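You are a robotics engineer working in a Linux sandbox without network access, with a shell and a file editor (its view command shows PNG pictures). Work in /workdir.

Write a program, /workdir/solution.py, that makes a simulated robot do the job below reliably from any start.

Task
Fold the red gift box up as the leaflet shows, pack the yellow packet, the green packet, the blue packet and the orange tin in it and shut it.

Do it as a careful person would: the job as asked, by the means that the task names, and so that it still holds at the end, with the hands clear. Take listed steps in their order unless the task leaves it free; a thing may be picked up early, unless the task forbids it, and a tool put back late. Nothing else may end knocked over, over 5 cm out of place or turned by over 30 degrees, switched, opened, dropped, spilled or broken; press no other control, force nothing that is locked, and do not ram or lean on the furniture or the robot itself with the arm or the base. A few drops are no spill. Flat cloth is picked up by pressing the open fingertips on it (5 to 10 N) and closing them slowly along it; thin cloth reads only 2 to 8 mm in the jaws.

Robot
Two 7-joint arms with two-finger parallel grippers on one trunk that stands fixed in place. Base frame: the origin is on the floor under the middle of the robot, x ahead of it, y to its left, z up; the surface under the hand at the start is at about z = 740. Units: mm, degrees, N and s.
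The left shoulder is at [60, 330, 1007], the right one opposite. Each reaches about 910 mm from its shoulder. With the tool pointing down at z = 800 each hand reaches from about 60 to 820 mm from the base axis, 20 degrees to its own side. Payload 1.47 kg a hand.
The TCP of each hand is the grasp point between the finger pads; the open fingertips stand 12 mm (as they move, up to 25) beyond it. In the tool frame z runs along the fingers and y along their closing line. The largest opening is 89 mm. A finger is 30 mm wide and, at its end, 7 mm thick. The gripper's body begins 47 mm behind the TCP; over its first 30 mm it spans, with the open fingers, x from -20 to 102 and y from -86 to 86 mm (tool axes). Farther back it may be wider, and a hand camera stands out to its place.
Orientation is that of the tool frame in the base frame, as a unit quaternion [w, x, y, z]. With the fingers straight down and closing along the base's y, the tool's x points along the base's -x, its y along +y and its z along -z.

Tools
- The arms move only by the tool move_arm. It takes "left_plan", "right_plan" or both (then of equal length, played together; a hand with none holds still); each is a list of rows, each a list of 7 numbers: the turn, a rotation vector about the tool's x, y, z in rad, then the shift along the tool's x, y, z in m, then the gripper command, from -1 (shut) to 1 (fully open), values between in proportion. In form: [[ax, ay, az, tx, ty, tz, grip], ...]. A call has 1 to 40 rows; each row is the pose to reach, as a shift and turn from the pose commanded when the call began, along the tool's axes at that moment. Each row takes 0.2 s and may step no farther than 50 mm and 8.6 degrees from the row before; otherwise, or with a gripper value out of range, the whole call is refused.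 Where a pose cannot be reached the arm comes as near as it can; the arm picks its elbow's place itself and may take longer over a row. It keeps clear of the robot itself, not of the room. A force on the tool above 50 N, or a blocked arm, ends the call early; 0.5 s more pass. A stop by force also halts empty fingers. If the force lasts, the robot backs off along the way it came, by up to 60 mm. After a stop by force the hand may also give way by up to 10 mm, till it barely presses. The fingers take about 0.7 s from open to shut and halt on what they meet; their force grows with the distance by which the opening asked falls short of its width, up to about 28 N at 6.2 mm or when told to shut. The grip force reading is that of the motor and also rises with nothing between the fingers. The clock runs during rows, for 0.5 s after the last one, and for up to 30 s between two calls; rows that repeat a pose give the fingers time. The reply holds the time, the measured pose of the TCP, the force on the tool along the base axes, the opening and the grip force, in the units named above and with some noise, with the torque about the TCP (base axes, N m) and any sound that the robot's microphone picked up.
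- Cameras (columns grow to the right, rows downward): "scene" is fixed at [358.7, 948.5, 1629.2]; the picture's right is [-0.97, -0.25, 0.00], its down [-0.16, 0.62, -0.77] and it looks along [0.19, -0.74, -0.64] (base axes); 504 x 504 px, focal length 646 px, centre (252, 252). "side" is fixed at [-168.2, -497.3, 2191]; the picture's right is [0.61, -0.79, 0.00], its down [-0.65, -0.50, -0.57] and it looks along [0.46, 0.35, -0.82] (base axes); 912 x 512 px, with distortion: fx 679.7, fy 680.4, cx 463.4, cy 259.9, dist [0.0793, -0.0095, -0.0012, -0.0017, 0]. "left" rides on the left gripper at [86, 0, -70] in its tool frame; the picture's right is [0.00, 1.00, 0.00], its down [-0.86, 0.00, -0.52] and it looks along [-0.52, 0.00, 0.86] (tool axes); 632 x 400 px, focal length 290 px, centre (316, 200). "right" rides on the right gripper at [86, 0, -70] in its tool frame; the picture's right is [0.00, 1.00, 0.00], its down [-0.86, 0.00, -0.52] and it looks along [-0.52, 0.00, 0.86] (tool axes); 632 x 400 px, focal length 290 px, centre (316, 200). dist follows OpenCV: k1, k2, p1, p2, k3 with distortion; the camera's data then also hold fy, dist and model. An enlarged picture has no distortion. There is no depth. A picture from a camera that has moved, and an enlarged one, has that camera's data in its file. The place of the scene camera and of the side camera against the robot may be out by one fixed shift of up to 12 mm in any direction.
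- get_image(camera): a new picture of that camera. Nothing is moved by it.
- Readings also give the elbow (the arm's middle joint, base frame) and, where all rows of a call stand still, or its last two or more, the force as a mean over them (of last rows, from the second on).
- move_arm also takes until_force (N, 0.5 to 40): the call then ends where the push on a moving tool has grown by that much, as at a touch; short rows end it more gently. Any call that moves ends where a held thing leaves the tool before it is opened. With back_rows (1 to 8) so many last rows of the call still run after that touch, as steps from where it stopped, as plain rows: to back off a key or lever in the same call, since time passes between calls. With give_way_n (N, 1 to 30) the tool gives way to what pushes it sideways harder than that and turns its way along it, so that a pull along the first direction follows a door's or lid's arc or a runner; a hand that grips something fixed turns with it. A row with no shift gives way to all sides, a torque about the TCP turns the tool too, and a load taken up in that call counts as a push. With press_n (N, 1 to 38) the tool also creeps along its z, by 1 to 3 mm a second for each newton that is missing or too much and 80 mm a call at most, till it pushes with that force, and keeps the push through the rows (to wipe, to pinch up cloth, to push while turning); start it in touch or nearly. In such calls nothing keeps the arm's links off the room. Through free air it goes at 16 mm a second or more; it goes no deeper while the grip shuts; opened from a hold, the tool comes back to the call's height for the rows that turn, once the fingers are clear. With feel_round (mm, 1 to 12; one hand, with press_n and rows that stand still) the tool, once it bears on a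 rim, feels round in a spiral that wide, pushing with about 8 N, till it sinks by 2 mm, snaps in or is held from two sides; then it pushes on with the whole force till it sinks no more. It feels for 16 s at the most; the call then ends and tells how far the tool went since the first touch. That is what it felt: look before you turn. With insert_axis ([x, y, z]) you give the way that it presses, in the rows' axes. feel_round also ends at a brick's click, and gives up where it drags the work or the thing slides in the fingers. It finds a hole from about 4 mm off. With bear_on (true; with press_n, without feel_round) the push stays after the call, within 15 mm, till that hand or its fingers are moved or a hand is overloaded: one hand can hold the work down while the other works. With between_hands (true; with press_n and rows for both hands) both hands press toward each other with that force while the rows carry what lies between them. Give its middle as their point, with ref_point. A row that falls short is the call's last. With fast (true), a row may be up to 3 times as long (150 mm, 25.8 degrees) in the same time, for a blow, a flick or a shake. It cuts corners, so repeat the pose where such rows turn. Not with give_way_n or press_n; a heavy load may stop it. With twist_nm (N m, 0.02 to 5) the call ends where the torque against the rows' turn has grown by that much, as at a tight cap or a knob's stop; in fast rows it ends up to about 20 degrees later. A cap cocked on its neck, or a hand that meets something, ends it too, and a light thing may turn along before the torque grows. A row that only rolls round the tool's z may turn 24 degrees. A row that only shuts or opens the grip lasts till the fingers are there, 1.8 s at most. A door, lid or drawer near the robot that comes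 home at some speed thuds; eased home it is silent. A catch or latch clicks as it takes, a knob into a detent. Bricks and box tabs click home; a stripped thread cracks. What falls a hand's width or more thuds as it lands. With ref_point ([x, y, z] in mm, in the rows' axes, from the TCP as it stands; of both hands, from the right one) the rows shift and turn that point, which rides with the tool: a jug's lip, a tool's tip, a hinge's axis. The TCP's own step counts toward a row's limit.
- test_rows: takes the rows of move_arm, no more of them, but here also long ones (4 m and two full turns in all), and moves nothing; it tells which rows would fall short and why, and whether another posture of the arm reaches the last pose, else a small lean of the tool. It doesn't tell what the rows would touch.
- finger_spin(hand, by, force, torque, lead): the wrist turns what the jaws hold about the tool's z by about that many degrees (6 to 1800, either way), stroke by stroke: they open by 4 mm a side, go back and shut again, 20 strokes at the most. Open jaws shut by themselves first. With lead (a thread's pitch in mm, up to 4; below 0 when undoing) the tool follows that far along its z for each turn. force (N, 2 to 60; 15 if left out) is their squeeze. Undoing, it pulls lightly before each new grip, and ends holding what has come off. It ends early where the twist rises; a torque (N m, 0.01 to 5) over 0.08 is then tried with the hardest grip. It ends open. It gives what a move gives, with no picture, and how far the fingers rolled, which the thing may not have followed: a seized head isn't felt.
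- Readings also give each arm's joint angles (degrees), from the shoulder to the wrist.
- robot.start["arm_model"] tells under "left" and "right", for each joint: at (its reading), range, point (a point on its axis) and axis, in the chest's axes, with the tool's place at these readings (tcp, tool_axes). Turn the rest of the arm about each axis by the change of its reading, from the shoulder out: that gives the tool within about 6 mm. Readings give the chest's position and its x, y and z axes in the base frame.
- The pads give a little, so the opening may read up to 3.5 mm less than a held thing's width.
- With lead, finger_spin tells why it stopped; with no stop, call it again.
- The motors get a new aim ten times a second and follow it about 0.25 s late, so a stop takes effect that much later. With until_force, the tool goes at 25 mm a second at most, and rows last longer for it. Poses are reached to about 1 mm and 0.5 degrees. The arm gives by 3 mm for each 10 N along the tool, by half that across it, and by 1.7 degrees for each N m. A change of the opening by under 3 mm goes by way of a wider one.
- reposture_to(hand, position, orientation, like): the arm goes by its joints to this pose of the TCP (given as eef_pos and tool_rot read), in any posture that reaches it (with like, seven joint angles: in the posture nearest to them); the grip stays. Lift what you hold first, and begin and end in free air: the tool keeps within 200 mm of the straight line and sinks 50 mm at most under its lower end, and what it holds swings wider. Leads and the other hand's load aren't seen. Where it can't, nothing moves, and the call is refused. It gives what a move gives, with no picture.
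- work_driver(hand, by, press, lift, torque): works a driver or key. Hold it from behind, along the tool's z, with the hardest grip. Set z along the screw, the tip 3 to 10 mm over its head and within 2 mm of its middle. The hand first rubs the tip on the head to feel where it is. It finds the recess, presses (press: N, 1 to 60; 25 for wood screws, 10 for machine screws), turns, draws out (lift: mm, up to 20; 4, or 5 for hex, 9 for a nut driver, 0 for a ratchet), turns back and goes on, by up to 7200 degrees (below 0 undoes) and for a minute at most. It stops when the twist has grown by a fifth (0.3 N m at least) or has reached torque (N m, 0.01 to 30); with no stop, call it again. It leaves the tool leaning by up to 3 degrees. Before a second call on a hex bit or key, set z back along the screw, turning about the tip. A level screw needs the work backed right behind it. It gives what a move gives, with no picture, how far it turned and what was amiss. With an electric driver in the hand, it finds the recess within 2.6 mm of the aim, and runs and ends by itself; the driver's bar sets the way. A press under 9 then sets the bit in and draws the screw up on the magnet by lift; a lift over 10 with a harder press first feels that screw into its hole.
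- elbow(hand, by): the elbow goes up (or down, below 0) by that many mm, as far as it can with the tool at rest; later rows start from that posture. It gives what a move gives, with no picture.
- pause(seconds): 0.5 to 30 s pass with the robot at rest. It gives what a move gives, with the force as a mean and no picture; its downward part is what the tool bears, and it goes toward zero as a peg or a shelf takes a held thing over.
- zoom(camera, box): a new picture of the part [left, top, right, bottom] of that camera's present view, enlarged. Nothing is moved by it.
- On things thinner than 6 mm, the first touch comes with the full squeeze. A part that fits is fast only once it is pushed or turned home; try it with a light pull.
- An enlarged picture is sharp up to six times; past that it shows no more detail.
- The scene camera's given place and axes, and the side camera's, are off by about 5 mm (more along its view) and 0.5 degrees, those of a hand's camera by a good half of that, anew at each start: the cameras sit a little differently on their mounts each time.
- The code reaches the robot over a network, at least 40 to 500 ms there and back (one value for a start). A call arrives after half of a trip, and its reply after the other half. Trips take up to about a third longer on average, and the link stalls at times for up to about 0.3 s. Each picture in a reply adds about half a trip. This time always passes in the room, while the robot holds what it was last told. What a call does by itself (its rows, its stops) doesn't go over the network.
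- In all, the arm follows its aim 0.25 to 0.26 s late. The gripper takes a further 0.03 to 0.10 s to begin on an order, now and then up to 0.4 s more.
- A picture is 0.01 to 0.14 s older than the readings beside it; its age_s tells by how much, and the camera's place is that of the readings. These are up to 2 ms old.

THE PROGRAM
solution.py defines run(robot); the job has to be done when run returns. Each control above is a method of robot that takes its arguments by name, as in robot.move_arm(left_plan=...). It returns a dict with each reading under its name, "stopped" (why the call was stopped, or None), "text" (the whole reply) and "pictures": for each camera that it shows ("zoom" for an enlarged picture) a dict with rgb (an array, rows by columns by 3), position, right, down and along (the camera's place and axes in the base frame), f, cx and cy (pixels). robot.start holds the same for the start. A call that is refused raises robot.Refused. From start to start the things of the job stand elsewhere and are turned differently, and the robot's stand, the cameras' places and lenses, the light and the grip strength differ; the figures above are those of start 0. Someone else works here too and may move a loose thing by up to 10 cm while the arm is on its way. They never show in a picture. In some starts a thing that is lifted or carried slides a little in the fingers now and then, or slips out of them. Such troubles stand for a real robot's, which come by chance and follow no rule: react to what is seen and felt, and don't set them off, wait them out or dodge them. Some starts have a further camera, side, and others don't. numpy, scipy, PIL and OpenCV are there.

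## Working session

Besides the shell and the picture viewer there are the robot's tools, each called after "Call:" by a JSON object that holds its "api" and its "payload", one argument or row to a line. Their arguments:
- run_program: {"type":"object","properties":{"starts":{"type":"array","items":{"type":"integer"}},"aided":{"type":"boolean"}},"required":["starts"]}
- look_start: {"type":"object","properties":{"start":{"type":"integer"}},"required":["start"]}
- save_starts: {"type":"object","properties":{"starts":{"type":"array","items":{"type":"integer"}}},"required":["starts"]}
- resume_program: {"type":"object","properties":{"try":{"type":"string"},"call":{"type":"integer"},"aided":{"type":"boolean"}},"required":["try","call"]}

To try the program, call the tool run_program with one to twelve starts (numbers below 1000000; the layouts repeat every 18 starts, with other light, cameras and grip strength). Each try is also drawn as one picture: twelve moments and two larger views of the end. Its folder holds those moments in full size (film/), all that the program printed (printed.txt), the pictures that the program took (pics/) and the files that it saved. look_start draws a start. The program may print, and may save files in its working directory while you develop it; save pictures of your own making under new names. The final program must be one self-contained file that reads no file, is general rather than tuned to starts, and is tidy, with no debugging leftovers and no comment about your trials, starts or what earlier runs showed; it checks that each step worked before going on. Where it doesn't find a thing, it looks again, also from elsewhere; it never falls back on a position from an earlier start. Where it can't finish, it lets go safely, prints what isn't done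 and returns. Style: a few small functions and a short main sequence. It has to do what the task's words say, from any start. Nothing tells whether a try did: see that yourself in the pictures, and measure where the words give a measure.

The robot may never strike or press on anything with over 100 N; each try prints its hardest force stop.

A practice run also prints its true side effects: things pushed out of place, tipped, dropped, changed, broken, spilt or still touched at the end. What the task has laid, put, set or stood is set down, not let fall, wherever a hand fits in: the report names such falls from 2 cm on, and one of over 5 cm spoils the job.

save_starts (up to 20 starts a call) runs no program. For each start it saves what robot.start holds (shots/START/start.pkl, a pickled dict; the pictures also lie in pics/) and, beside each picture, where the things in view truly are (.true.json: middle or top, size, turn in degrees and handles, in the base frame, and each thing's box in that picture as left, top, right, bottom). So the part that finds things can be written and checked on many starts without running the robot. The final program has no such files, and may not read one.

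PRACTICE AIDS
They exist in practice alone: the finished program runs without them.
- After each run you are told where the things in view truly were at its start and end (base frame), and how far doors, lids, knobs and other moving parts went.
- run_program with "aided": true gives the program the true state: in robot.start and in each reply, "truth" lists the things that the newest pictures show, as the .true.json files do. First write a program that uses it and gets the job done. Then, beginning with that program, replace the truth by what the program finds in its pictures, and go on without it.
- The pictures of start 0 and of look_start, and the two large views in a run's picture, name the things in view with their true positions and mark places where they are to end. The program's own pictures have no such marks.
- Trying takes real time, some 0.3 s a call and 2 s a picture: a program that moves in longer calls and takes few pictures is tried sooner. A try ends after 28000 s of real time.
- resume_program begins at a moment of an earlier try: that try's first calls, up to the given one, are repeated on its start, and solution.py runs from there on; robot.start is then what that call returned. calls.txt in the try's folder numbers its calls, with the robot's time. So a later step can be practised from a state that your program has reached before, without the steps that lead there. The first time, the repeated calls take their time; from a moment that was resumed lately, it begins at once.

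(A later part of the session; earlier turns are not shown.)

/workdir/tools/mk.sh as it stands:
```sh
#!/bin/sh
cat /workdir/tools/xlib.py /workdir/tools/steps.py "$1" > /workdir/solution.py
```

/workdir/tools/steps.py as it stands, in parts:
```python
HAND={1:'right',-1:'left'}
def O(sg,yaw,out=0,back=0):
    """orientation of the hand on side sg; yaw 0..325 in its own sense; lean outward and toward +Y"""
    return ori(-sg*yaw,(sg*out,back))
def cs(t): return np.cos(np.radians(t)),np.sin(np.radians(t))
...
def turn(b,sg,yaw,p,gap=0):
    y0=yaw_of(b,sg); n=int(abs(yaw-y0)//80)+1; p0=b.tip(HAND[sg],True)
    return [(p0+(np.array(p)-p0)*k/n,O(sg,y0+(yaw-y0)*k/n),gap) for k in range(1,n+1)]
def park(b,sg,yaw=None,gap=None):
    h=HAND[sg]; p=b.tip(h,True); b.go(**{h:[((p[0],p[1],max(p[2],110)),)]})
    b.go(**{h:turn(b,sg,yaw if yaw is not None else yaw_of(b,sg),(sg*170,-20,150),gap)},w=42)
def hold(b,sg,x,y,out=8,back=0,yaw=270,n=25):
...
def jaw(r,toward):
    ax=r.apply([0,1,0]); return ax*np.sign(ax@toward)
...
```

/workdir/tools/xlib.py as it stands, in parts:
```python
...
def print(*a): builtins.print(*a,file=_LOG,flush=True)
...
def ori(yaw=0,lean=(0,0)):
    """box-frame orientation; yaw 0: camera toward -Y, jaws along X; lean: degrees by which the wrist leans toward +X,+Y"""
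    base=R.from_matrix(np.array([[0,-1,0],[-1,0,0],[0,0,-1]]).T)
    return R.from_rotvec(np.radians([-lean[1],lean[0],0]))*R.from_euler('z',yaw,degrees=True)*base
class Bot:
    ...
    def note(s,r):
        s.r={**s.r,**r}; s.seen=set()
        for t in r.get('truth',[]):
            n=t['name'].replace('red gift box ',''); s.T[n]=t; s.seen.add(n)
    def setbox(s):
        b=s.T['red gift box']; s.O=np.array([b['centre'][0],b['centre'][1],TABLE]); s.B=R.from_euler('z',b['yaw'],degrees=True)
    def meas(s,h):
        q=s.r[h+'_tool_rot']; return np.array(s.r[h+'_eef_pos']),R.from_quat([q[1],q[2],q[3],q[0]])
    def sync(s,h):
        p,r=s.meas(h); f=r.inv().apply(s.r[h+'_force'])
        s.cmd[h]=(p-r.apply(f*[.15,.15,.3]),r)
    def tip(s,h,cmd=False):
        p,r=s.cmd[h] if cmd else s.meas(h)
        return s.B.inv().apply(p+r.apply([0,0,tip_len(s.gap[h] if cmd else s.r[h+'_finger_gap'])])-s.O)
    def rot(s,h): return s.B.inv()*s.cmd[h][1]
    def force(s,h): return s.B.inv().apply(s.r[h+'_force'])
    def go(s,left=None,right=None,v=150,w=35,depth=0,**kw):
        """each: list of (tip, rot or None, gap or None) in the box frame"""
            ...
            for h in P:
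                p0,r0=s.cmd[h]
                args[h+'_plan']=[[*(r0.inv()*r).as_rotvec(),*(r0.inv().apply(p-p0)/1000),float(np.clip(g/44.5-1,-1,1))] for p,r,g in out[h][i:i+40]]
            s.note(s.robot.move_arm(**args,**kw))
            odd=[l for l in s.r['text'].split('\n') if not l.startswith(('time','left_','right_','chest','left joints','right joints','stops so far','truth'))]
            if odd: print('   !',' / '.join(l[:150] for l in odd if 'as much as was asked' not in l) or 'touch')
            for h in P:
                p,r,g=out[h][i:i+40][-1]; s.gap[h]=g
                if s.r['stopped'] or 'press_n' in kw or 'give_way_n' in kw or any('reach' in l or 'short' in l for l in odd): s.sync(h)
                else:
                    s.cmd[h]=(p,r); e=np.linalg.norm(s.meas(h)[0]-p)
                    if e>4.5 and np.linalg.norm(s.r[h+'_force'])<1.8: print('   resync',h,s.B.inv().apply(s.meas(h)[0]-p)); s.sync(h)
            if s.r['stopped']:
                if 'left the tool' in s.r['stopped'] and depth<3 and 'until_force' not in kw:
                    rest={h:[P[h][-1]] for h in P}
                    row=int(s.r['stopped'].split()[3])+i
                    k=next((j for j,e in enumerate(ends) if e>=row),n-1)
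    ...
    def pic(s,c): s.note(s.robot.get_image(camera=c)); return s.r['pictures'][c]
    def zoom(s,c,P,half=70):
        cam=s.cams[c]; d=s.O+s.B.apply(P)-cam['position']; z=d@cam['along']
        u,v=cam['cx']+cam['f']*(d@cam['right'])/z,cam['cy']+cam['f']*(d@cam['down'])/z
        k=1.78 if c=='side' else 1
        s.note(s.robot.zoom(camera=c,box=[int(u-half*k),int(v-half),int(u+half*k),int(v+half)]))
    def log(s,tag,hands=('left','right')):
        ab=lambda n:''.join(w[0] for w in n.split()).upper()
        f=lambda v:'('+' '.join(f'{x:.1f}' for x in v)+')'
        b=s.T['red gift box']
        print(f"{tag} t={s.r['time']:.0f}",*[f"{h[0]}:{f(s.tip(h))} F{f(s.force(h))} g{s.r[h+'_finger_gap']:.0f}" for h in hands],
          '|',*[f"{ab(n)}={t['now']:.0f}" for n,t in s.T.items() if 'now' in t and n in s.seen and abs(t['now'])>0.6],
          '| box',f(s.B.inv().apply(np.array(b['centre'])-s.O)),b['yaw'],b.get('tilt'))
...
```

```bash
cd /workdir; tools/lg; tail -3 runs/021*/calls.txt
```

```text
/workdir/runs/021_start0
   ! touch
hold t=151 l:(-54.2 -115.6 4.1) F(-4.3 -8.3 25.3) g0 | RS=76 LS=74 RFE=95 LFE=88 RBE=-1 LBE=-1 WT=1 | box (-0.0 1.0 2.0) -91.0 0
hold t=152 l:(-54.2 -115.7 4.2) F(-0.9 -1.8 26.9) g0 | RS=76 LS=74 RFE=95 LFE=88 RBE=-1 LBE=-1 WT=1 | box (-0.0 1.0 2.0) -91.0 0
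   ! touch
35 t=162 r:(57.2 -119.4 30.1) F(-0.1 0.9 -1.0) g72 | RS=76 LS=74 RFE=95 LFE=88 RBE=-1 LBE=-1 WT=1 | box (-6.1 5.9 2.0) -88.0 0
back t=164 r:(57.4 -143.5 1.7) F(-0.4 1.1 1.3) g72 | RS=76 LS=74 RFE=95 LFE=88 RBE=-1 LBE=-1 WT=1 | box (-6.1 5.9 2.0) -88.0 0
60 t=168 r:(57.1 -115.5 36.8) F(-0.2 0.4 -0.2) g72 | RS=76 LS=74 RFE=95 LFE=88 RBE=-1 LBE=-1 WT=2 IW=1 | box (-6.1 5.9 2.0) -88.0 0
flip done t=174 l:(-54.2 -114.8 4.1) F(-1.8 2.4 25.0) g0 r:(57.5 -145.6 99.9) F(0.1 -0.1 0.3) g72 | RS=76 LS=74 RFE=95 LFE=88 RBE=-1 LBE=-1 WT=2 IW=1 | box (-6.1 5.9 2.0) -88.0 0
   resync left [-3.5 -3.2 -5.4]
   ! touch
hold t=181 l:(-54.2 27.1 4.4) F(-3.8 -8.7 23.6) g0 | RS=76 LS=74 RFE=95 LFE=88 LBE=-1 IW=1 | box (-5.1 5.9 1.0) -88.0 0
hold t=183 l:(-54.2 27.1 4.4) F(-1.0 -0.0 26.0) g0 | RS=76 LS=74 RFE=95 LFE=88 LBE=-1 IW=1 | box (-5.1 5.9 1.0) -88.0 0
end t=183 l:(-47.9 23.7 4.4) F(-1.0 0.0 26.0) g0 r:(54.6 -154.4 99.9) F(-0.3 0.4 -0.1) g72 | RS=76 LS=74 RFE=95 LFE=88 LBE=-1 IW=1 | box (0.0 0.0 1.0) -88.0 0
79 181.3 s move_arm
80 182.8 s move_arm
81 182.9 s zoom
```

```bash
cd /workdir; cat > exp/e4.py <<'E'
def run(robot):
    b=Bot(robot); hold(b,-1,-62,25,out=12,n=32); h='right'; go=lambda p,**k:b.go(**{h:p},**k); x=15
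    def rep(tag):
        a=[b.T[n]['now'] for n in ('front wall','wall top','inner wall')]
        bx=b.B.inv().apply(np.array(b.T['red gift box']['centre'])-b.O)
        e=chain(*a,46.5); p,r=b.meas(h); r=b.B.inv()*r
        A=b.tip(h)-jaw(r,[0,1,0])*b.r['right_finger_gap']/2; f=-b.force(h); c,n=cs(sum(a))
        print(tag,f"t={b.r['time']:.1f}",a,'edge-A',e+[bx[1],0]-A[1:],'N %.1f Ft %.1f'%(f[1]*c-f[2]*n,f[1]*n+f[2]*c),'F',b.force(h),'box',bx[:2],b.T['red gift box']['yaw'])
    def A(y,z,lean=-2.5,gap=85):
        r=O(1,270,0,lean); return (np.array([x,y,z])+jaw(r,[0,1,0])*gap/2,r,gap)
    go(turn(b,1,270,A(-178,100)[0],85)+[A(-178,4)],w=42); b.pic('scene')
    go([A(-180,-5)],v=10,until_force=2); rep('table')
    def arc(t,pre=8):
        y,z=chain(0,t*.53,t*.47,46.5,0); c,n=cs(t); return A(y+pre*c,max(z-1.5-pre*n*.7,0),-2.5+t*.3)
    go([arc(0)],v=20); rep('pre')
    for t in range(10,101,10):
        go([arc(t-5),arc(t)],v=30); rep(t)
        if t>10 and np.linalg.norm(b.force(h))<2: break
    go([arc(t,0) for t in range(t,19,-10)]+[A(-185,30)],v=60); rep('end')
E
cat >> tools/steps.py <<'E'
def chain(a1,a2,a3,rho,off=1.5):
    p=np.array([-69,1.5]); t=0
    for a,l in ((a1,49),(a2,7),(a3,rho)):
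        t+=a; c,n=cs(t); p=p+l*np.array([-c,n])
    return p+off*np.array([-n,-c])
E
grep -c "def chain" tools/steps.py; tools/mk.sh exp/e4.py
```

```text
2
```

Call:
{"api": "resume_program", "payload": {
  "try": "015_start0",
  "call": 59,
  "aided": true
}}

```text
start 0: the program ran to its end; ended at 172 s after 22 calls; force stops 0; side effects: gift is still touched; picture: runs/022_start0/film.png
truly, at the start (base frame, mm): red gift box middle [554.0, 146.0, 741.0], turned -91.0 degrees; yellow packet middle [700.0, -90.0, 749.0], turned -161.0 degrees; red gift box inside top [556.0, 146.0, 743.0], turned -91.0 degrees; green packet middle [490.0, -92.0, 749.0], turned -72.0 degrees; blue packet middle [393.0, -120.0, 749.0], turned 62.0 degrees; orange tin middle [686.0, -182.0, 749.0], turned 95.0 degrees; herb basket middle [519.0, -275.0, 767.0], turned 90.0 degrees; spreader disc middle [414.0, -280.0, 748.0], turned 90.0 degrees; red gift box right front ear middle [457.0, 21.0, 741.0], turned to -0.0 degrees (shut 90.0, open 0.0); riser stem middle [634.0, -285.0, 822.0], turned 90.0 degrees; red gift box right side middle [552.0, 20.0, 741.0], turned to 0.0 degrees (shut 90.0, open 0.0); red gift box left front ear middle [461.0, 273.0, 741.0], turned to -0.0 degrees (shut 90.0, open 0.0); red gift box wall top middle [433.0, 148.0, 741.0], turned to -0.0 degrees (shut 90.0, open 0.0); red gift box front wall middle [460.0, 147.0, 741.0], turned to -0.0 degrees (shut 90.0, open 0.0); red gift box inner wall middle [405.0, 148.0, 741.0], turned to -0.0 degrees (shut 90.0, open 0.0); red tea plaque middle [384.0, -390.0, 766.0], turned -90.0 degrees
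truly, at the end (base frame, mm): red gift box middle [563.0, 145.0, 741.0], turned -90.0 degrees; yellow packet middle [700.0, -90.0, 749.0], turned -161.0 degrees; red gift box inside top [565.0, 145.0, 743.0], turned -90.0 degrees; green packet middle [490.0, -92.0, 749.0], turned -72.0 degrees; blue packet middle [393.0, -120.0, 749.0], turned 62.0 degrees; orange tin middle [686.0, -182.0, 749.0], turned 95.0 degrees; red gift box inner wall middle [420.0, 146.0, 759.0], turned to 32.7 degrees (shut 90.0, open 0.0); red gift box left side middle [564.0, 253.0, 765.0], turned to 74.0 degrees (shut 90.0, open 0.0); red gift box wall top middle [442.0, 145.0, 742.0], turned to 9.3 degrees (shut 90.0, open 0.0); red gift box front wall middle [469.0, 145.0, 742.0], turned to -0.0 degrees (shut 90.0, open 0.0); red gift box left back ear middle [657.0, 253.0, 765.0], turned to -1.2 degrees (shut 90.0, open 0.0); red gift box left front ear middle [497.0, 225.0, 773.0], turned to 88.4 degrees (shut 90.0, open 0.0); red gift box back wall middle [657.0, 144.0, 741.0], turned to 0.2 degrees (shut 90.0, open 0.0); red gift box right front ear middle [500.0, 66.0, 773.0], turned to 95.1 degrees (shut 90.0, open 0.0); red gift box left lid wing middle [749.0, 259.0, 742.0], turned to 0.0 degrees (shut 90.0, open 0.0); red gift box right side middle [563.0, 37.0, 765.0], turned to 75.7 degrees (shut 90.0, open 0.0)
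truly, parts that move: red gift box right front ear turns from 90 (shut) to 0 (open) degrees: -0 at the start, -0 to 95.1 on the way, 95.1 at the end; red gift box right side turns from 90 (shut) to 0 (open) degrees: 0 at the start, 0 to 75.7 on the way, 75.7 at the end; red gift box left front ear turns from 90 (shut) to 0 (open) degrees: -0 at the start, -0 to 88.4 on the way, 88.4 at the end; red gift box wall top turns from 90 (shut) to 0 (open) degrees: -0 at the start, -0 to 26.1 on the way, 9.3 at the end; red gift box front wall turns from 90 (shut) to 0 (open) degrees: -0 at the start, -0.1 to 3.2 on the way, -0 at the end; red gift box inner wall turns from 90 (shut) to 0 (open) degrees: -0 at the start, -0 to 70.5 on the way, 32.7 at the end; red gift box left side turns from 90 (shut) to 0 (open) degrees: 74 at the start, 74 to 74 on the way, 74 at the end; red gift box right back ear turns from 90 (shut) to 0 (open) degrees: -1.2 at the start, -1.2 to -1.2 on the way, -1.2 at the end
```

```bash
cd /workdir; tools/lg; tail -3 runs/022*/calls.txt
```

```text
/workdir/runs/022_start0
   ! touch
hold t=151 l:(-60.7 28.1 5.1) F(-4.7 -10.5 31.5) g0 | RS=76 LS=74 RFE=95 LFE=88 LBE=-1 | box (0.9 3.0 1.0) -91.0 0
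hold t=153 l:(-60.7 28.2 5.2) F(-1.6 -0.7 32.6) g0 | RS=76 LS=74 RFE=95 LFE=88 LBE=-1 | box (0.9 3.0 1.0) -91.0 0
   ! touch
table t=157.3 [0.1, 0.0, -0.0] edge-A [ 9.  -0.4] N -0.8 Ft -0.3 F [0.6 0.8 0.3] box [0. 0.] -91.0
pre t=158.9 [0.0, 0.0, -0.0] edge-A [-0.  -0.3] N 10.8 Ft -3.4 F [  2.  -10.8   3.4] box [0. 0.] -91.0
10 t=159.9 [1.2, 1.8, 1.7] edge-A [-0.6 -0.4] N 11.2 Ft 0.4 F [  3.7 -11.2   0.5] box [1. 1.] -91.0
20 t=160.9 [2.4, 5.1, 4.9] edge-A [-0.4 -0.1] N 11.7 Ft 1.4 F [  4.9 -11.7   1.1] box [-0.  2.] -91.0
30 t=161.9 [3.2, 8.5, 8.3] edge-A [-0.5 -0. ] N 12.8 Ft 1.0 F [  6.  -12.4   3.4] box [-0.1  3. ] -90.0
40 t=162.9 [3.2, 14.4, 14.1] edge-A [-1.2  0.1] N 13.0 Ft 4.3 F [  5.7 -13.3   3.2] box [-0.1  3. ] -90.0
50 t=164.0 [-0.1, 24.5, 21.9] edge-A [-1.8  0.2] N 12.1 Ft 4.1 F [  5.3 -11.3   5.9] box [-0.1  3. ] -90.0
60 t=165.0 [-0.1, 26.1, 31.4] edge-A [-1.9 -0. ] N 10.3 Ft 3.7 F [ 5.1 -8.7  6.7] box [-0.1  3. ] -90.0
70 t=166.0 [-0.1, 25.9, 42.1] edge-A [-2.3  0.4] N 10.7 Ft 3.7 F [ 4.4 -7.4  8.5] box [-0.1  3. ] -90.0
80 t=167.0 [-0.1, 25.9, 51.9] edge-A [-2.6  0.4] N 8.3 Ft 3.8 F [ 1.7 -5.5  7.3] box [-0.1  3. ] -90.0
90 t=168.0 [-0.1, 25.4, 61.5] edge-A [-3.3  0.5] N 6.6 Ft 2.7 F [ 1.9 -3.1  6.4] box [-0.1  3. ] -90.0
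100 t=169.0 [-0.1, 24.3, 70.5] edge-A [-3.9  1. ] N 5.0 Ft 4.0 F [-2.2 -3.5  5.3] box [-0.1  3. ] -90.0
end t=171.8 [-0.0, 9.3, 32.7] edge-A [25.4  1.4] N -1.3 Ft -0.5 F [ 0.2  1.3 -0.5] box [-0.1  3. ] -90.0
79 168.0 s move_arm
80 169.0 s move_arm
81 171.8 s move_arm
```

```bash
cd /workdir
cat >> tools/steps.py <<'E'
def roll(b,sg,x=15):
    h=HAND[sg]; H=(h,); go=lambda p,**k:b.go(**{h:p},**k)
    def Bp(a1,a2,a3,lean,gap,rho=34,off=5.5):
        r=O(sg,270,0,lean); j=jaw(r,[0,1,0]); y,z=chain(a1,a2,a3,rho,off)
        pad=np.array([sg*x,y,z])-j*3.5+r.apply([0,0,3.5])
        if gap<0: gap=(pad[1]+70.5)/j[1]-gap-1
        return (pad-j*gap/2,r,gap)
    p=b.tip(h,True); go([((p[0],p[1],max(p[2],60)),)])
    s=Bp(0,9,33,-20,0,off=24)
    go(turn(b,sg,270,(sg*x,-195,60))+[((sg*x,-190,12),s[1],0)],w=42)
    go([Bp(a,np.interp(a,[0,15,90],[9,20,25]),np.interp(a,[0,15,90],[33,48,53]),-20,0,off=np.interp(a,[0,40],[12,5.5])) for a in range(0,41,10)],v=50); b.log('40',H)
    go([Bp(a,24,52,-20,g) for a,g in ((50,10),(60,20),(70,35),(80,50),(90,60))],v=50); b.log('90',H)
    go([Bp(90,40,54,-20,-22),Bp(90,55,55,-20,-18),Bp(90,65,57,-20,-10)],v=40); b.log('210',H); b.zoom('scene',(0,-60,30),60)
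    go([Bp(90,70,60,-17,-1)],v=40); b.log('220',H)
    go([Bp(90,80,65,-12,-1),Bp(90,85,70,-8,-1)],v=30); b.log('245',H)
    go([Bp(90,90,78,-4,-1),Bp(90,90,90,0,-1,off=5)],v=30); b.log('270',H)
    go([(None,None,0)]+[(None,)]*3); b.log('squeeze',H); b.zoom('scene',(0,-60,30),60)
    go([(None,None,30)]); p=b.tip(h,True); go([((p[0],p[1],100),)]); b.log('rolled',H)
E
cat > exp/e4.py <<'E'
def run(robot):
    b=Bot(robot); hold(b,-1,-62,25,out=10,back=20,n=25); roll(b,1); park(b,1); park(b,-1); b.zoom('scene',(0,-30,30),70); b.log('end')
E
tools/mk.sh exp/e4.py
```

```text
(no output)
```

Call:
{"api": "resume_program", "payload": {
  "try": "022_start0",
  "call": 81,
  "aided": true
}}

```text
start 0: the program ran to its end; ended at 205 s after 25 calls; force stops 0; side effects: none; picture: runs/023_start0/film.png
truly, at the start (base frame, mm): red gift box middle [554.0, 146.0, 741.0], turned -91.0 degrees; yellow packet middle [700.0, -90.0, 749.0], turned -161.0 degrees; red gift box inside top [556.0, 146.0, 743.0], turned -91.0 degrees; green packet middle [490.0, -92.0, 749.0], turned -72.0 degrees; blue packet middle [393.0, -120.0, 749.0], turned 62.0 degrees; orange tin middle [686.0, -182.0, 749.0], turned 95.0 degrees; herb basket middle [519.0, -275.0, 767.0], turned 90.0 degrees; spreader disc middle [414.0, -280.0, 748.0], turned 90.0 degrees; red gift box right front ear middle [457.0, 21.0, 741.0], turned to -0.0 degrees (shut 90.0, open 0.0); riser stem middle [634.0, -285.0, 822.0], turned 90.0 degrees; red gift box right side middle [552.0, 20.0, 741.0], turned to 0.0 degrees (shut 90.0, open 0.0); red gift box left front ear middle [461.0, 273.0, 741.0], turned to -0.0 degrees (shut 90.0, open 0.0); red gift box wall top middle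 [433.0, 148.0, 741.0], turned to -0.0 degrees (shut 90.0, open 0.0); red gift box front wall middle [460.0, 147.0, 741.0], turned to -0.0 degrees (shut 90.0, open 0.0); red gift box inner wall middle [405.0, 148.0, 741.0], turned to -0.0 degrees (shut 90.0, open 0.0); red tea plaque middle [384.0, -390.0, 766.0], turned -90.0 degrees
truly, at the end (base frame, mm): red gift box middle [550.0, 145.0, 741.0], turned -90.0 degrees; yellow packet middle [700.0, -90.0, 749.0], turned -161.0 degrees; red gift box inside top [552.0, 145.0, 743.0], turned -90.0 degrees; green packet middle [490.0, -92.0, 749.0], turned -72.0 degrees; blue packet middle [393.0, -120.0, 749.0], turned 62.0 degrees; orange tin middle [686.0, -182.0, 749.0], turned 95.0 degrees; red gift box right side middle [551.0, 38.0, 765.0], turned to 75.7 degrees (shut 90.0, open 0.0); red gift box left side middle [550.0, 253.0, 765.0], turned to 74.0 degrees (shut 90.0, open 0.0); red gift box right front ear middle [487.0, 66.0, 772.0], turned to 94.9 degrees (shut 90.0, open 0.0); red gift box left front ear middle [484.0, 225.0, 773.0], turned to 88.2 degrees (shut 90.0, open 0.0); red gift box right back ear middle [644.0, 37.0, 765.0], turned to -1.1 degrees (shut 90.0, open 0.0); red gift box left back ear middle [643.0, 254.0, 765.0], turned to -1.1 degrees (shut 90.0, open 0.0); red gift box front wall middle [457.0, 145.0, 742.0], turned to 0.0 degrees (shut 90.0, open 0.0); red gift box wall top middle [429.0, 145.0, 742.0], turned to 1.0 degrees (shut 90.0, open 0.0); red gift box back wall middle [644.0, 145.0, 742.0], turned to 0.0 degrees (shut 90.0, open 0.0); brown dosing spoon middle [734.0, 333.0, 774.0], turned 0.0 degrees
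truly, parts that move: red gift box right front ear turns from 90 (shut) to 0 (open) degrees: -0 at the start, -0 to 95.1 on the way, 94.9 at the end; red gift box right side turns from 90 (shut) to 0 (open) degrees: 0 at the start, 0 to 75.7 on the way, 75.7 at the end; red gift box left front ear turns from 90 (shut) to 0 (open) degrees: -0 at the start, -0 to 88.4 on the way, 88.2 at the end; red gift box wall top turns from 90 (shut) to 0 (open) degrees: -0 at the start, -0 to 1.7 on the way, 1 at the end; red gift box front wall turns from 90 (shut) to 0 (open) degrees: -0 at the start, -0 to 1.1 on the way, 0 at the end; red gift box inner wall turns from 90 (shut) to 0 (open) degrees: -0 at the start, -0 to 1.5 on the way, 1.2 at the end; red gift box left side turns from 90 (shut) to 0 (open) degrees: 74 at the start, 74 to 74 on the way, 74 at the end; red gift box right back ear turns from 90 (shut) to 0 (open) degrees: -1.2 at the start, -1.2 to -1.1 on the way, -1.1 at the end
```

```bash
cd /workdir; tools/lg; tail -3 runs/023*/calls.txt; ls runs/023*/pics
```

```text
/workdir/runs/023_start0
   resync left [ -0.8  -6.1 -12.4]
   ! touch
hold t=179 l:(-60.8 23.4 5.0) F(-4.0 -3.6 25.9) g0 | IW=1 LS=74 WT=1 LBE=-1 LFE=88 RFE=95 | box (-0.9 -5.0 1.0) -90.0 0
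hold t=180 l:(-60.8 23.3 5.1) F(-1.1 1.9 25.5) g0 | IW=1 LS=74 WT=1 LBE=-1 LFE=88 RFE=95 | box (-0.9 -5.0 1.0) -90.0 0
40 t=186 r:(13.9 -104.6 66.8) F(0.0 1.0 -0.5) g0 | IW=1 LS=74 WT=1 LBE=-1 LFE=88 RFE=95 RS=76 | box (1.0 -0.0 1.0) -90.0 0
90 t=189 r:(14.0 -64.9 54.6) F(0.4 0.9 0.4) g60 | IW=1 LS=74 WT=1 LBE=-1 LFE=88 RFE=95 RS=76 | box (1.0 -1.0 1.0) -90.0 0
210 t=190 r:(14.5 -55.3 27.0) F(0.6 -0.0 0.5) g49 | IW=1 LS=74 WT=1 LBE=-1 LFE=88 RFE=95 RS=76 | box (1.0 -1.0 1.0) -90.0 0
220 t=192 r:(14.4 -52.2 24.8) F(-0.3 0.2 0.0) g37 | IW=1 LS=74 WT=1 LBE=-1 LFE=88 RFE=95 RS=76 | box (1.0 -1.0 1.0) -90.0 0
245 t=193 r:(13.8 -57.2 16.0) F(0.2 0.2 0.8) g24 | IW=1 LS=74 WT=1 LBE=-1 LFE=88 RFE=95 RS=76 | box (1.0 -1.0 1.0) -90.0 0
270 t=194 r:(13.8 -65.7 13.1) F(-0.8 0.4 1.4) g10 | IW=1 LS=74 WT=1 LBE=-1 LFE=88 RFE=95 RS=76 | box (1.0 -1.0 1.0) -90.0 0
squeeze t=196 r:(13.9 -65.0 13.1) F(-0.5 0.0 0.0) g0 | IW=1 LS=74 WT=1 LBE=-1 LFE=88 RFE=95 RS=76 | box (1.0 -1.0 1.0) -90.0 0
rolled t=199 r:(15.7 -66.2 98.6) F(-0.1 0.3 0.5) g30 | IW=1 LS=74 WT=1 LBE=-1 LFE=88 RFE=95 RS=76 | box (1.0 -1.0 1.0) -90.0 0
   resync left [ -2.4  -3.  -10.5]
end t=204 l:(-168.6 -20.3 151.7) F(0.6 -0.0 0.7) g0 r:(166.3 -18.9 149.9) F(-0.6 -1.0 -0.9) g30 | LS=74 WT=1 LBE=-1 LFE=88 RFE=95 RS=76 RBE=-1 | box (-0.0 -6.0 1.0) -90.0 0
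104 202.6 s move_arm
105 204.3 s move_arm
106 204.4 s zoom
107_scene.json
107_scene.png
108_side.json
108_side.png
120_zoom.json
120_zoom.png
126_zoom.json
126_zoom.png
134_zoom.json
134_zoom.png
```

```bash
cd /workdir
python3 - <<'E'
s=open('tools/xlib.py').read()
s=s.replace("s.cmd[h]=(p-r.apply(f*[.15,.15,.3]),r)","s.cmd[h]=(p-r.apply(f*k),r)").replace("def sync(s,h):","def sync(s,h,k=.6):")
s=s.replace("any('reach' in l or 'short' in l for l in odd): s.sync(h)","any('reach' in l or 'short' in l for l in odd): s.sync(h,0 if 'now the measured' in (s.r['stopped'] or '') else .6)")
open('tools/xlib.py','w').write(s)
E
cat >> tools/steps.py <<'E'
def lift_chain(b,sg,x=15,top=90):
    h=HAND[sg]; H=(h,); go=lambda p,**k:b.go(**{h:p},**k)
    def A(y,z,lean=-2.5,gap=85):
        r=O(sg,270,0,lean); return (np.array([sg*x,y,z])+jaw(r,[0,1,0])*gap/2,r,gap)
    p=b.tip(h,True); go([((p[0],p[1],max(p[2],100)),)])
    go(turn(b,sg,270,A(-178,100)[0],85)+[A(-178,4)],w=42)
    go([A(-179,-5)],v=10,until_force=2); b.log('table',H); print(b.r['stopped'])
    def arc(t,pre=8):
        y,z=chain(0,min(t*.53,26),t-min(t*.53,26),46.5,0); c,n=cs(t); pre*=np.interp(t,[50,90],[1,1.0]); return A(y+pre*c,max(z-1.5-pre*n*.7,0),-2.5+t*.3)
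    go([arc(0)]+[arc(t) for t in range(5,41,5)],v=25); b.log('40',H)
    go([arc(t) for t in range(45,top+1,5)],v=30); b.log('top',H)
    go([arc(t,0) for t in range(top,19,-10)]+[A(-185,30)],v=60); b.log('lifted',H)
E
cat > exp/e4.py <<'E'
def run(robot):
    b=Bot(robot); hold(b,-1,-62,25,out=10,back=18,n=30); b.pic('scene'); lift_chain(b,1); b.setbox(); roll(b,1); park(b,1); park(b,-1); b.zoom('scene',(0,-30,30),70); b.log('end')
E
tools/mk.sh exp/e4.py
```

```text
(no output)
```

Call:
{"api": "resume_program", "payload": {
  "try": "015_start0",
  "call": 59,
  "aided": true
}}

```text
start 0: the program ran to its end; ended at 190 s after 33 calls; force stops 0; side effects: none; picture: runs/024_start0/film.png
truly, at the start (base frame, mm): red gift box middle [554.0, 146.0, 741.0], turned -91.0 degrees; yellow packet middle [700.0, -90.0, 749.0], turned -161.0 degrees; red gift box inside top [556.0, 146.0, 743.0], turned -91.0 degrees; green packet middle [490.0, -92.0, 749.0], turned -72.0 degrees; blue packet middle [393.0, -120.0, 749.0], turned 62.0 degrees; orange tin middle [686.0, -182.0, 749.0], turned 95.0 degrees; herb basket middle [519.0, -275.0, 767.0], turned 90.0 degrees; spreader disc middle [414.0, -280.0, 748.0], turned 90.0 degrees; red gift box right front ear middle [457.0, 21.0, 741.0], turned to -0.0 degrees (shut 90.0, open 0.0); riser stem middle [634.0, -285.0, 822.0], turned 90.0 degrees; red gift box right side middle [552.0, 20.0, 741.0], turned to 0.0 degrees (shut 90.0, open 0.0); red gift box left front ear middle [461.0, 273.0, 741.0], turned to -0.0 degrees (shut 90.0, open 0.0); red gift box wall top middle [433.0, 148.0, 741.0], turned to -0.0 degrees (shut 90.0, open 0.0); red gift box front wall middle [460.0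, 147.0, 741.0], turned to -0.0 degrees (shut 90.0, open 0.0); red gift box inner wall middle [405.0, 148.0, 741.0], turned to -0.0 degrees (shut 90.0, open 0.0); red tea plaque middle [384.0, -390.0, 766.0], turned -90.0 degrees
truly, at the end (base frame, mm): red gift box middle [551.0, 145.0, 741.0], turned -90.0 degrees; yellow packet middle [700.0, -90.0, 749.0], turned -161.0 degrees; red gift box inside top [553.0, 145.0, 743.0], turned -90.0 degrees; green packet middle [490.0, -92.0, 749.0], turned -72.0 degrees; blue packet middle [393.0, -120.0, 749.0], turned 62.0 degrees; orange tin middle [686.0, -182.0, 749.0], turned 95.0 degrees; red gift box right side middle [551.0, 40.0, 766.0], turned to 80.4 degrees (shut 90.0, open 0.0); red gift box left side middle [550.0, 251.0, 766.0], turned to 80.4 degrees (shut 90.0, open 0.0); red gift box right front ear middle [485.0, 68.0, 771.0], turned to 88.9 degrees (shut 90.0, open 0.0); red gift box left front ear middle [484.0, 222.0, 771.0], turned to 88.5 degrees (shut 90.0, open 0.0); red gift box left back ear middle [644.0, 252.0, 766.0], turned to -1.1 degrees (shut 90.0, open 0.0); red gift box right back ear middle [645.0, 40.0, 766.0], turned to -1.1 degrees (shut 90.0, open 0.0); red gift box inner wall middle [463.0, 145.0, 804.0], turned to 67.0 degrees (shut 90.0, open 0.0); red gift box wall top middle [449.0, 145.0, 783.0], turned to 11.4 degrees (shut 90.0, open 0.0); red gift box front wall middle [466.0, 145.0, 761.0], turned to 50.7 degrees (shut 90.0, open 0.0); brown dosing spoon middle [734.0, 333.0, 774.0], turned 0.0 degrees
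truly, parts that move: red gift box right front ear turns from 90 (shut) to 0 (open) degrees: -0 at the start, -0 to 101.8 on the way, 88.9 at the end; red gift box right side turns from 90 (shut) to 0 (open) degrees: 0 at the start, 0 to 86.7 on the way, 80.4 at the end; red gift box left front ear turns from 90 (shut) to 0 (open) degrees: -0 at the start, -0 to 104.5 on the way, 88.5 at the end; red gift box wall top turns from 90 (shut) to 0 (open) degrees: -0 at the start, -0 to 26.2 on the way, 11.4 at the end; red gift box front wall turns from 90 (shut) to 0 (open) degrees: -0 at the start, -0.1 to 92.9 on the way, 50.7 at the end; red gift box inner wall turns from 90 (shut) to 0 (open) degrees: -0 at the start, -0 to 125 on the way, 67 at the end; red gift box left side turns from 90 (shut) to 0 (open) degrees: 74 at the start, 74 to 86.8 on the way, 80.4 at the end; red gift box right back ear turns from 90 (shut) to 0 (open) degrees: -1.2 at the start, -1.2 to -1.1 on the way, -1.1 at the end
```

```bash
cd /workdir; tools/lg; tail -3 runs/024*/calls.txt; ls runs/024*/pics
```

```text
/workdir/runs/024_start0
   ! touch
hold t=151 l:(-61.6 25.1 5.0) F(-5.1 -5.2 31.5) g0 | RS=76 LS=74 RFE=95 LFE=88 LBE=-1 | box (0.0 0.0 1.0) -91.0 0
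hold t=152 l:(-61.5 25.0 5.2) F(-1.3 2.0 30.7) g0 | RS=76 LS=74 RFE=95 LFE=88 LBE=-1 | box (0.0 0.0 1.0) -91.0 0
   ! touch
table t=157 r:(14.6 -137.9 1.9) F(-0.5 0.2 0.3) g84 | LS=74 RFE=95 LFE=88 LBE=-1 | box (0.0 0.0 1.0) -91.0 0
stopped in row 4 (right hand): the force on the tool changed by as much as was asked; the commanded pose now lies on the row's line, as far along as the tool got
40 t=161 r:(15.0 -116.3 22.8) F(6.6 -12.9 5.1) g88 | RS=76 LS=74 RFE=95 LFE=88 LBE=-1 WT=17 IW=20 | box (-0.0 2.0 1.0) -91.0 0
top t=164 r:(14.4 -83.7 30.6) F(3.5 -3.5 7.9) g87 | RS=76 LS=74 RFE=95 LFE=88 LBE=-1 WT=15 IW=74 | box (-0.0 2.0 1.0) -91.0 0
lifted t=166 r:(16.6 -139.7 33.9) F(0.3 0.9 -0.5) g85 | LS=74 RFE=95 LFE=88 LBE=-1 WT=4 IW=35 | box (-0.0 2.0 1.0) -91.0 0
40 t=172 r:(15.3 -103.6 70.7) F(-0.5 -2.8 -0.3) g0 | RS=76 LS=74 RFE=95 LFE=88 LBE=-1 FW=38 WT=13 IW=62 | box (0.0 0.0 1.0) -91.0 0
90 t=174 r:(15.5 -61.7 58.4) F(-0.2 -1.0 2.8) g60 | RS=76 LS=74 RFE=95 LFE=94 LBE=-1 FW=86 WT=13 IW=65 | box (0.0 0.0 1.0) -91.0 0
210 t=176 r:(15.4 -45.2 50.0) F(4.2 1.3 25.3) g52 | RS=77 LS=77 RFE=102 LFE=104 LBE=-1 FW=93 WT=12 IW=72 | box (0.0 0.0 1.0) -91.0 0
220 t=177 r:(15.2 -47.2 48.9) F(8.2 -7.6 30.0) g44 | RS=78 LS=78 RFE=102 LFE=104 LBE=-1 FW=93 WT=11 IW=78 | box (0.0 0.0 1.0) -91.0 0
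245 t=178 r:(15.3 -47.2 49.5) F(13.1 -11.5 42.6) g42 | RS=79 LS=80 RFE=102 LFE=104 LBE=-1 FW=92 WT=11 IW=82 | box (0.0 0.0 1.0) -91.0 0
270 t=179 r:(15.3 -47.8 49.8) F(10.3 -1.6 46.2) g41 | RS=80 LS=80 RFE=101 LFE=104 LBE=-1 FW=92 WT=10 IW=86 | box (0.0 0.0 1.0) -91.0 0
squeeze t=181 r:(14.9 -48.6 48.1) F(10.1 -0.5 43.7) g40 | RS=81 LS=82 RFE=100 LFE=102 LBE=-1 FW=92 WT=9 IW=92 | box (0.0 0.0 1.0) -91.0 0
   ! stopped in row 2 (right hand): the held thing left the tool; the commanded pose is now the measured one
rolled t=184 r:(16.3 -61.8 99.1) F(0.3 0.2 0.2) g30 | RS=80 LS=80 RFE=89 LFE=89 LBE=-1 FW=52 WT=11 IW=67 | box (0.0 -1.0 1.0) -91.0 0
   resync left [-1.9 -7.5 -3.4]
end t=190 l:(-169.5 -19.4 150.4) F(-0.2 -0.5 1.0) g0 r:(169.0 -20.0 148.8) F(0.5 -0.4 0.3) g30 | RS=80 LS=80 RFE=89 LFE=88 RBE=-1 LBE=-1 FW=51 WT=11 IW=67 | box (1.1 -8.0 1.0) -90.0 0
90 188.6 s move_arm
91 190.2 s move_arm
92 190.3 s zoom
081_scene.json
081_scene.png
082_side.json
082_side.png
088_scene.json
088_scene.png
102_zoom.json
102_zoom.png
107_zoom.json
107_zoom.png
116_zoom.json
116_zoom.png
```

```bash
cd /workdir
cat > tools/steps.py <<'E'
HAND={1:'right',-1:'left'}
Z=np.array([0,0,1.])
def O(sg,yaw,out=0,back=0):
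    """orientation of the hand on side sg; yaw 0..325 in its own sense; lean outward and toward +Y"""
    return ori(-sg*yaw,(sg*out,back))
def cs(t): return np.cos(np.radians(t)),np.sin(np.radians(t))
def jaw(r,toward):
    ax=r.apply([0,1,0]); return ax*np.sign(ax@toward)
def yaw_of(b,sg):
    x=b.rot(HAND[sg]).apply([1,0,0]); a=np.degrees(np.arctan2(x[0],-x[1]))*-sg
    return (a+30)%360-30
def turn(b,sg,yaw,p,gap=0):
    y0=yaw_of(b,sg); n=int(abs(yaw-y0)//80)+1; p0=b.tip(HAND[sg],True)
    return [(p0+(np.array(p)-p0)*k/n,O(sg,y0+(yaw-y0)*k/n),gap) for k in range(1,n+1)]
def up(b,sg,z=100):
    h=HAND[sg]; p=b.tip(h,True)
    if p[2]<z-5: b.go(**{h:[((p[0],p[1],z),)]})
def park(b,sg,yaw=None,gap=None):
    up(b,sg,110); b.go(**{HAND[sg]:turn(b,sg,yaw if yaw is not None else yaw_of(b,sg),(sg*170,-20,150),gap)},w=42)
def hold(b,sg,x,y,out=8,back=0,yaw=270,n=25):
    h=HAND[sg]; up(b,sg); r=O(sg,yaw,out,back)
    b.go(**{h:turn(b,sg,yaw,(x,y,100))+[((x,y,10+15*np.sin(np.radians(out))),r)]},w=42)
    b.go(**{h:[((x,y,-5),)]},v=15,until_force=3)
    b.go(**{h:[(None,)]*4},press_n=n,bear_on=True)
    for k in range(2):
        f=b.force(h); f[2]=0
        if np.linalg.norm(f)<2.5: break
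        b.go(**{h:[(b.tip(h,True)+f*.7,)]*4},press_n=n,bear_on=True)
    b.log('hold',(h,)); b.setbox()
def flip(b,sg,hinge,u,Rr,yaw,top=140,dwell=(10,),gap0=85,pre=8,smax=10):
    """hinge: xy of the hinge point, u: unit xy from the hinge to the free edge"""
    h=HAND[sg]; H=(h,); go=lambda p,**k:b.go(**{h:p},**k)
    u=np.array([*u,0.]); c0=np.array([*hinge,0]); ax=np.cross(u,Z)
    def P(x,z,gap=gap0,lean=0):
        r=R.from_rotvec(ax*(np.radians(lean)-3.8/gap0))*O(sg,yaw)
        return (c0+u*x+Z*z-jaw(r,u)*gap/2,r,gap)
    def lift(t,pre):
        c,n=cs(t); return P((Rr-pre)*c,max(0,(Rr-.7*pre)*n),lean=.25*t)
    def arc(th,s,pre,gap=gap0):
        c,n=cs(th); rho=Rr if th<=90 else Rr-s
        return P(rho*c+1.5*n-pre,max(0,1.5+rho*n-1.5*c-(s if th<=90 else 0)),gap)
    up(b,sg); go(turn(b,sg,yaw,P(Rr+7,100)[0],gap0)+[P(Rr+7,4)],w=42)
    go([P(Rr+7,-5)],v=10,until_force=2)
    go([lift(t,pre) for t in range(0,46,5)],v=25); b.log('45',H)
    go([lift(t,0) for t in range(40,4,-10)]+[P(Rr+8,2)],v=50); b.log('back',H)
    g=lambda t: np.interp(t,[60,110],[gap0,35])
    go([arc(t,np.interp(t,[15,90],[8,smax]),np.interp(t,[15,50],[3,1]),g(t)) for t in [*range(15,60,5),*range(60,top+1,10)]],v=50); b.log('top',H)
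    for i,d in enumerate(dwell):
        if i: go([arc(t,smax,1,g(t)) for t in range(70,top+1,10)],v=80)
        b.note(b.robot.pause(seconds=d)); b.log('dwelt',H)
        go([arc(t,smax,-2,g(t)) for t in range(top-10,59,-10)],v=80); b.log('released',H)
    up(b,sg)
def fold_side(b,sg,dwell=(25,)): flip(b,sg,(sg*101.5,0),(sg,0),49,180,140,dwell)
def fold_ear(b,sg,end,top=150,dwell=4,nudge=True):
    h=HAND[sg]; H=(h,); go=lambda p,**k:b.go(**{h:p},**k); r=O(sg,270)
    def P(ps,extra=0,z=24,rho=40):
        c,n=cs(ps); k=16.5+extra
        return ((sg*(103-rho*n+k*c),end*(66+rho*c+k*n),z),r,0)
    up(b,sg); go(turn(b,sg,270,P(0,14,100)[0])+[P(0,14)],w=42)
    go([P(t) for t in range(0,91,15)],v=60); b.log('ear90',H)
    go([P(t) for t in np.linspace(100,top,5)],v=60); b.log('ear top',H)
    b.note(b.robot.pause(seconds=dwell))
    go([P(t) for t in np.linspace(top,60,7)],v=80); b.log('ear done',H)
    if nudge:
        go([P(20),((sg*135,end*70,30),),((sg*132,end*40,30),)]); go([((sg*116,end*40,30),)],v=30); b.log('nudge',H)
        go([((sg*132,end*40,30),)],v=40); b.log('nudged',H)
    up(b,sg)
def look(b,P=(0,0,30),half=70): b.zoom('scene',P,half)
def chain(a1,a2,a3,rho,off=1.5):
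    p=np.array([-69,1.5]); t=0
    for a,l in ((a1,49),(a2,7),(a3,rho)):
        t+=a; c,n=cs(t); p=p+l*np.array([-c,n])
    return p+off*np.array([-n,-c])
def lift_chain(b,sg,x=15,top=80):
    h=HAND[sg]; H=(h,); go=lambda p,**k:b.go(**{h:p},**k)
    def A(y,z,lean=-2.5,gap=85):
        r=O(sg,270,0,lean); return (np.array([sg*x,y,z])+jaw(r,[0,1,0])*gap/2,r,gap)
    up(b,sg); go(turn(b,sg,270,A(-178,100)[0],85)+[A(-178,4)],w=42)
    go([A(-179,-5)],v=10,until_force=2)
    def arc(t,pre=7):
        y,z=chain(0,min(t*.53,26),t-min(t*.53,26),46.5,0); c,n=cs(t); return A(y+pre*c,max(z-1.5-pre*n*.7,0),-2.5+t*.3)
    go([arc(t) for t in range(0,top+1,5)],v=25); b.log('top',H)
    go([arc(t,0) for t in range(top,19,-10)]+[A(-185,30)],v=60); b.log('lifted',H)
def roll(b,sg,x=15):
    h=HAND[sg]; H=(h,); go=lambda p,**k:b.go(**{h:p},**k)
    def Bp(a1,a2,a3,lean,gap,rho=34,off=5.5):
        r=O(sg,270,0,lean); j=jaw(r,[0,1,0]); y,z=chain(a1,a2,a3,rho,off)
        pad=np.array([sg*x,y,z])-j*3.5+r.apply([0,0,3.5])
        if gap<0: gap=(pad[1]+70.5)/j[1]-gap-1
        return (pad-j*gap/2,r,gap)
    up(b,sg,60); go(turn(b,sg,270,(sg*x,-195,60))+[((sg*x,-190,10),O(sg,270,0,-20),0)],w=42)
    go([Bp(a,np.interp(a,[0,15,90],[7,13,16]),np.interp(a,[0,15,90],[25,50,58]),-20,0,off=np.interp(a,[0,40],[12,5.5])) for a in range(0,41,10)]+
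       [Bp(a,16,58,-20,g) for a,g in ((50,10),(60,25),(70,40),(83,55))],v=50); b.log('83',H)
    go([Bp(84,25,66,-20,-20),Bp(84,35,70,-20,-16),Bp(85,42,72,-20,-10)],v=40); b.log('200',H)
    go([Bp(87,52,73,-17,-2)],v=40); b.log('212',H)
    go([Bp(89,64,74,-14,-1)],v=40); b.log('227',H)
    go([Bp(90,76,77,-8,-1)],v=30); b.log('243',H)
    go([Bp(90,85,82,-4,-1),Bp(90,90,90,0,-1,off=5)],v=30); b.log('270',H)
    go([(None,None,0)]+[(None,)]*3); b.log('squeeze',H)
    go([(None,None,30)]); up(b,sg); b.log('rolled',H)
E
cat > exp/e6.py <<'E'
def run(robot):
    b=Bot(robot)
    park(b,1,180,85)
    hold(b,-1,-55,0,back=6); fold_side(b,1,(15,15,30)); park(b,-1,180,85)
    hold(b,1,55,0,back=6); look(b); fold_side(b,-1,(30,)); fold_ear(b,-1,-1); park(b,1,270,0)
    hold(b,-1,-62,25,out=10,back=18,n=30); look(b); fold_ear(b,1,-1); b.setbox(); lift_chain(b,1); b.setbox(); roll(b,1); park(b,1); park(b,-1); look(b); b.log('end')
E
tools/mk.sh exp/e6.py
```

```text
(no output)
```

Call:
{"api": "run_program", "payload": {
  "starts": [0],
  "aided": true
}}

```text
start 0: the program ran to its end; ended at 255 s after 81 calls; force stops 0; side effects: none; picture: runs/025_start0/film.png
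truly, at the start (base frame, mm): red gift box middle [554.0, 146.0, 741.0], turned -91.0 degrees; yellow packet middle [700.0, -90.0, 749.0], turned -161.0 degrees; red gift box inside top [556.0, 146.0, 743.0], turned -91.0 degrees; green packet middle [490.0, -92.0, 749.0], turned -72.0 degrees; blue packet middle [393.0, -120.0, 749.0], turned 62.0 degrees; orange tin middle [686.0, -182.0, 749.0], turned 95.0 degrees; herb basket middle [519.0, -275.0, 767.0], turned 90.0 degrees; spreader disc middle [414.0, -280.0, 748.0], turned 90.0 degrees; red gift box right front ear middle [457.0, 21.0, 741.0], turned to -0.0 degrees (shut 90.0, open 0.0); riser stem middle [634.0, -285.0, 822.0], turned 90.0 degrees; red gift box right side middle [552.0, 20.0, 741.0], turned to 0.0 degrees (shut 90.0, open 0.0); red gift box left front ear middle [461.0, 273.0, 741.0], turned to -0.0 degrees (shut 90.0, open 0.0); red gift box wall top middle [433.0, 148.0, 741.0], turned to -0.0 degrees (shut 90.0, open 0.0); red gift box front wall middle [460.0, 147.0, 741.0], turned to -0.0 degrees (shut 90.0, open 0.0); red gift box inner wall middle [405.0, 148.0, 741.0], turned to -0.0 degrees (shut 90.0, open 0.0); red tea plaque middle [384.0, -390.0, 766.0], turned -90.0 degrees
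truly, at the end (base frame, mm): red gift box middle [549.0, 147.0, 741.0], turned -90.0 degrees; yellow packet middle [700.0, -90.0, 749.0], turned -161.0 degrees; red gift box inside top [551.0, 147.0, 743.0], turned -90.0 degrees; green packet middle [490.0, -92.0, 749.0], turned -72.0 degrees; blue packet middle [393.0, -120.0, 749.0], turned 62.0 degrees; orange tin middle [686.0, -182.0, 749.0], turned 95.0 degrees; red gift box right side middle [548.0, 21.0, 742.0], turned to 0.0 degrees (shut 90.0, open 0.0); red gift box left side middle [550.0, 273.0, 742.0], turned to 0.2 degrees (shut 90.0, open 0.0); red gift box right front ear middle [453.0, 22.0, 742.0], turned to 0.0 degrees (shut 90.0, open 0.0); red gift box left front ear middle [455.0, 274.0, 742.0], turned to 0.0 degrees (shut 90.0, open 0.0); red gift box inner wall middle [477.0, 148.0, 819.0], turned to 14.3 degrees (shut 90.0, open 0.0); red gift box left back ear middle [643.0, 272.0, 742.0], turned to 0.2 degrees (shut 90.0, open 0.0); red gift box right back ear middle [641.0, 21.0, 742.0], turned to 0.1 degrees (shut 90.0, open 0.0); red gift box wall top middle [469.0, 148.0, 793.0], turned to 16.1 degrees (shut 90.0, open 0.0); red gift box front wall middle [474.0, 148.0, 766.0], turned to 77.5 degrees (shut 90.0, open 0.0); red gift box back wall middle [643.0, 147.0, 741.0], turned to 0.0 degrees (shut 90.0, open 0.0)
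truly, parts that move: red gift box right front ear turns from 90 (shut) to 0 (open) degrees: -0 at the start, -0 to -0 on the way, 0 at the end; red gift box right side turns from 90 (shut) to 0 (open) degrees: 0 at the start, 0 to 0.1 on the way, 0 at the end; red gift box left front ear turns from 90 (shut) to 0 (open) degrees: -0 at the start, -0 to -0 on the way, 0 at the end; red gift box wall top turns from 90 (shut) to 0 (open) degrees: -0 at the start, -0 to 37.2 on the way, 16.1 at the end; red gift box front wall turns from 90 (shut) to 0 (open) degrees: -0 at the start, -0.1 to 140.1 on the way, 77.5 at the end; red gift box inner wall turns from 90 (shut) to 0 (open) degrees: -0 at the start, -0 to 34.2 on the way, 14.3 at the end; red gift box right back ear turns from 90 (shut) to 0 (open) degrees: 0 at the start, 0 to 0.1 on the way, 0.1 at the end; red gift box back wall turns from 90 (shut) to 0 (open) degrees: -0 at the start, -0 to 0.2 on the way, 0 at the end
```

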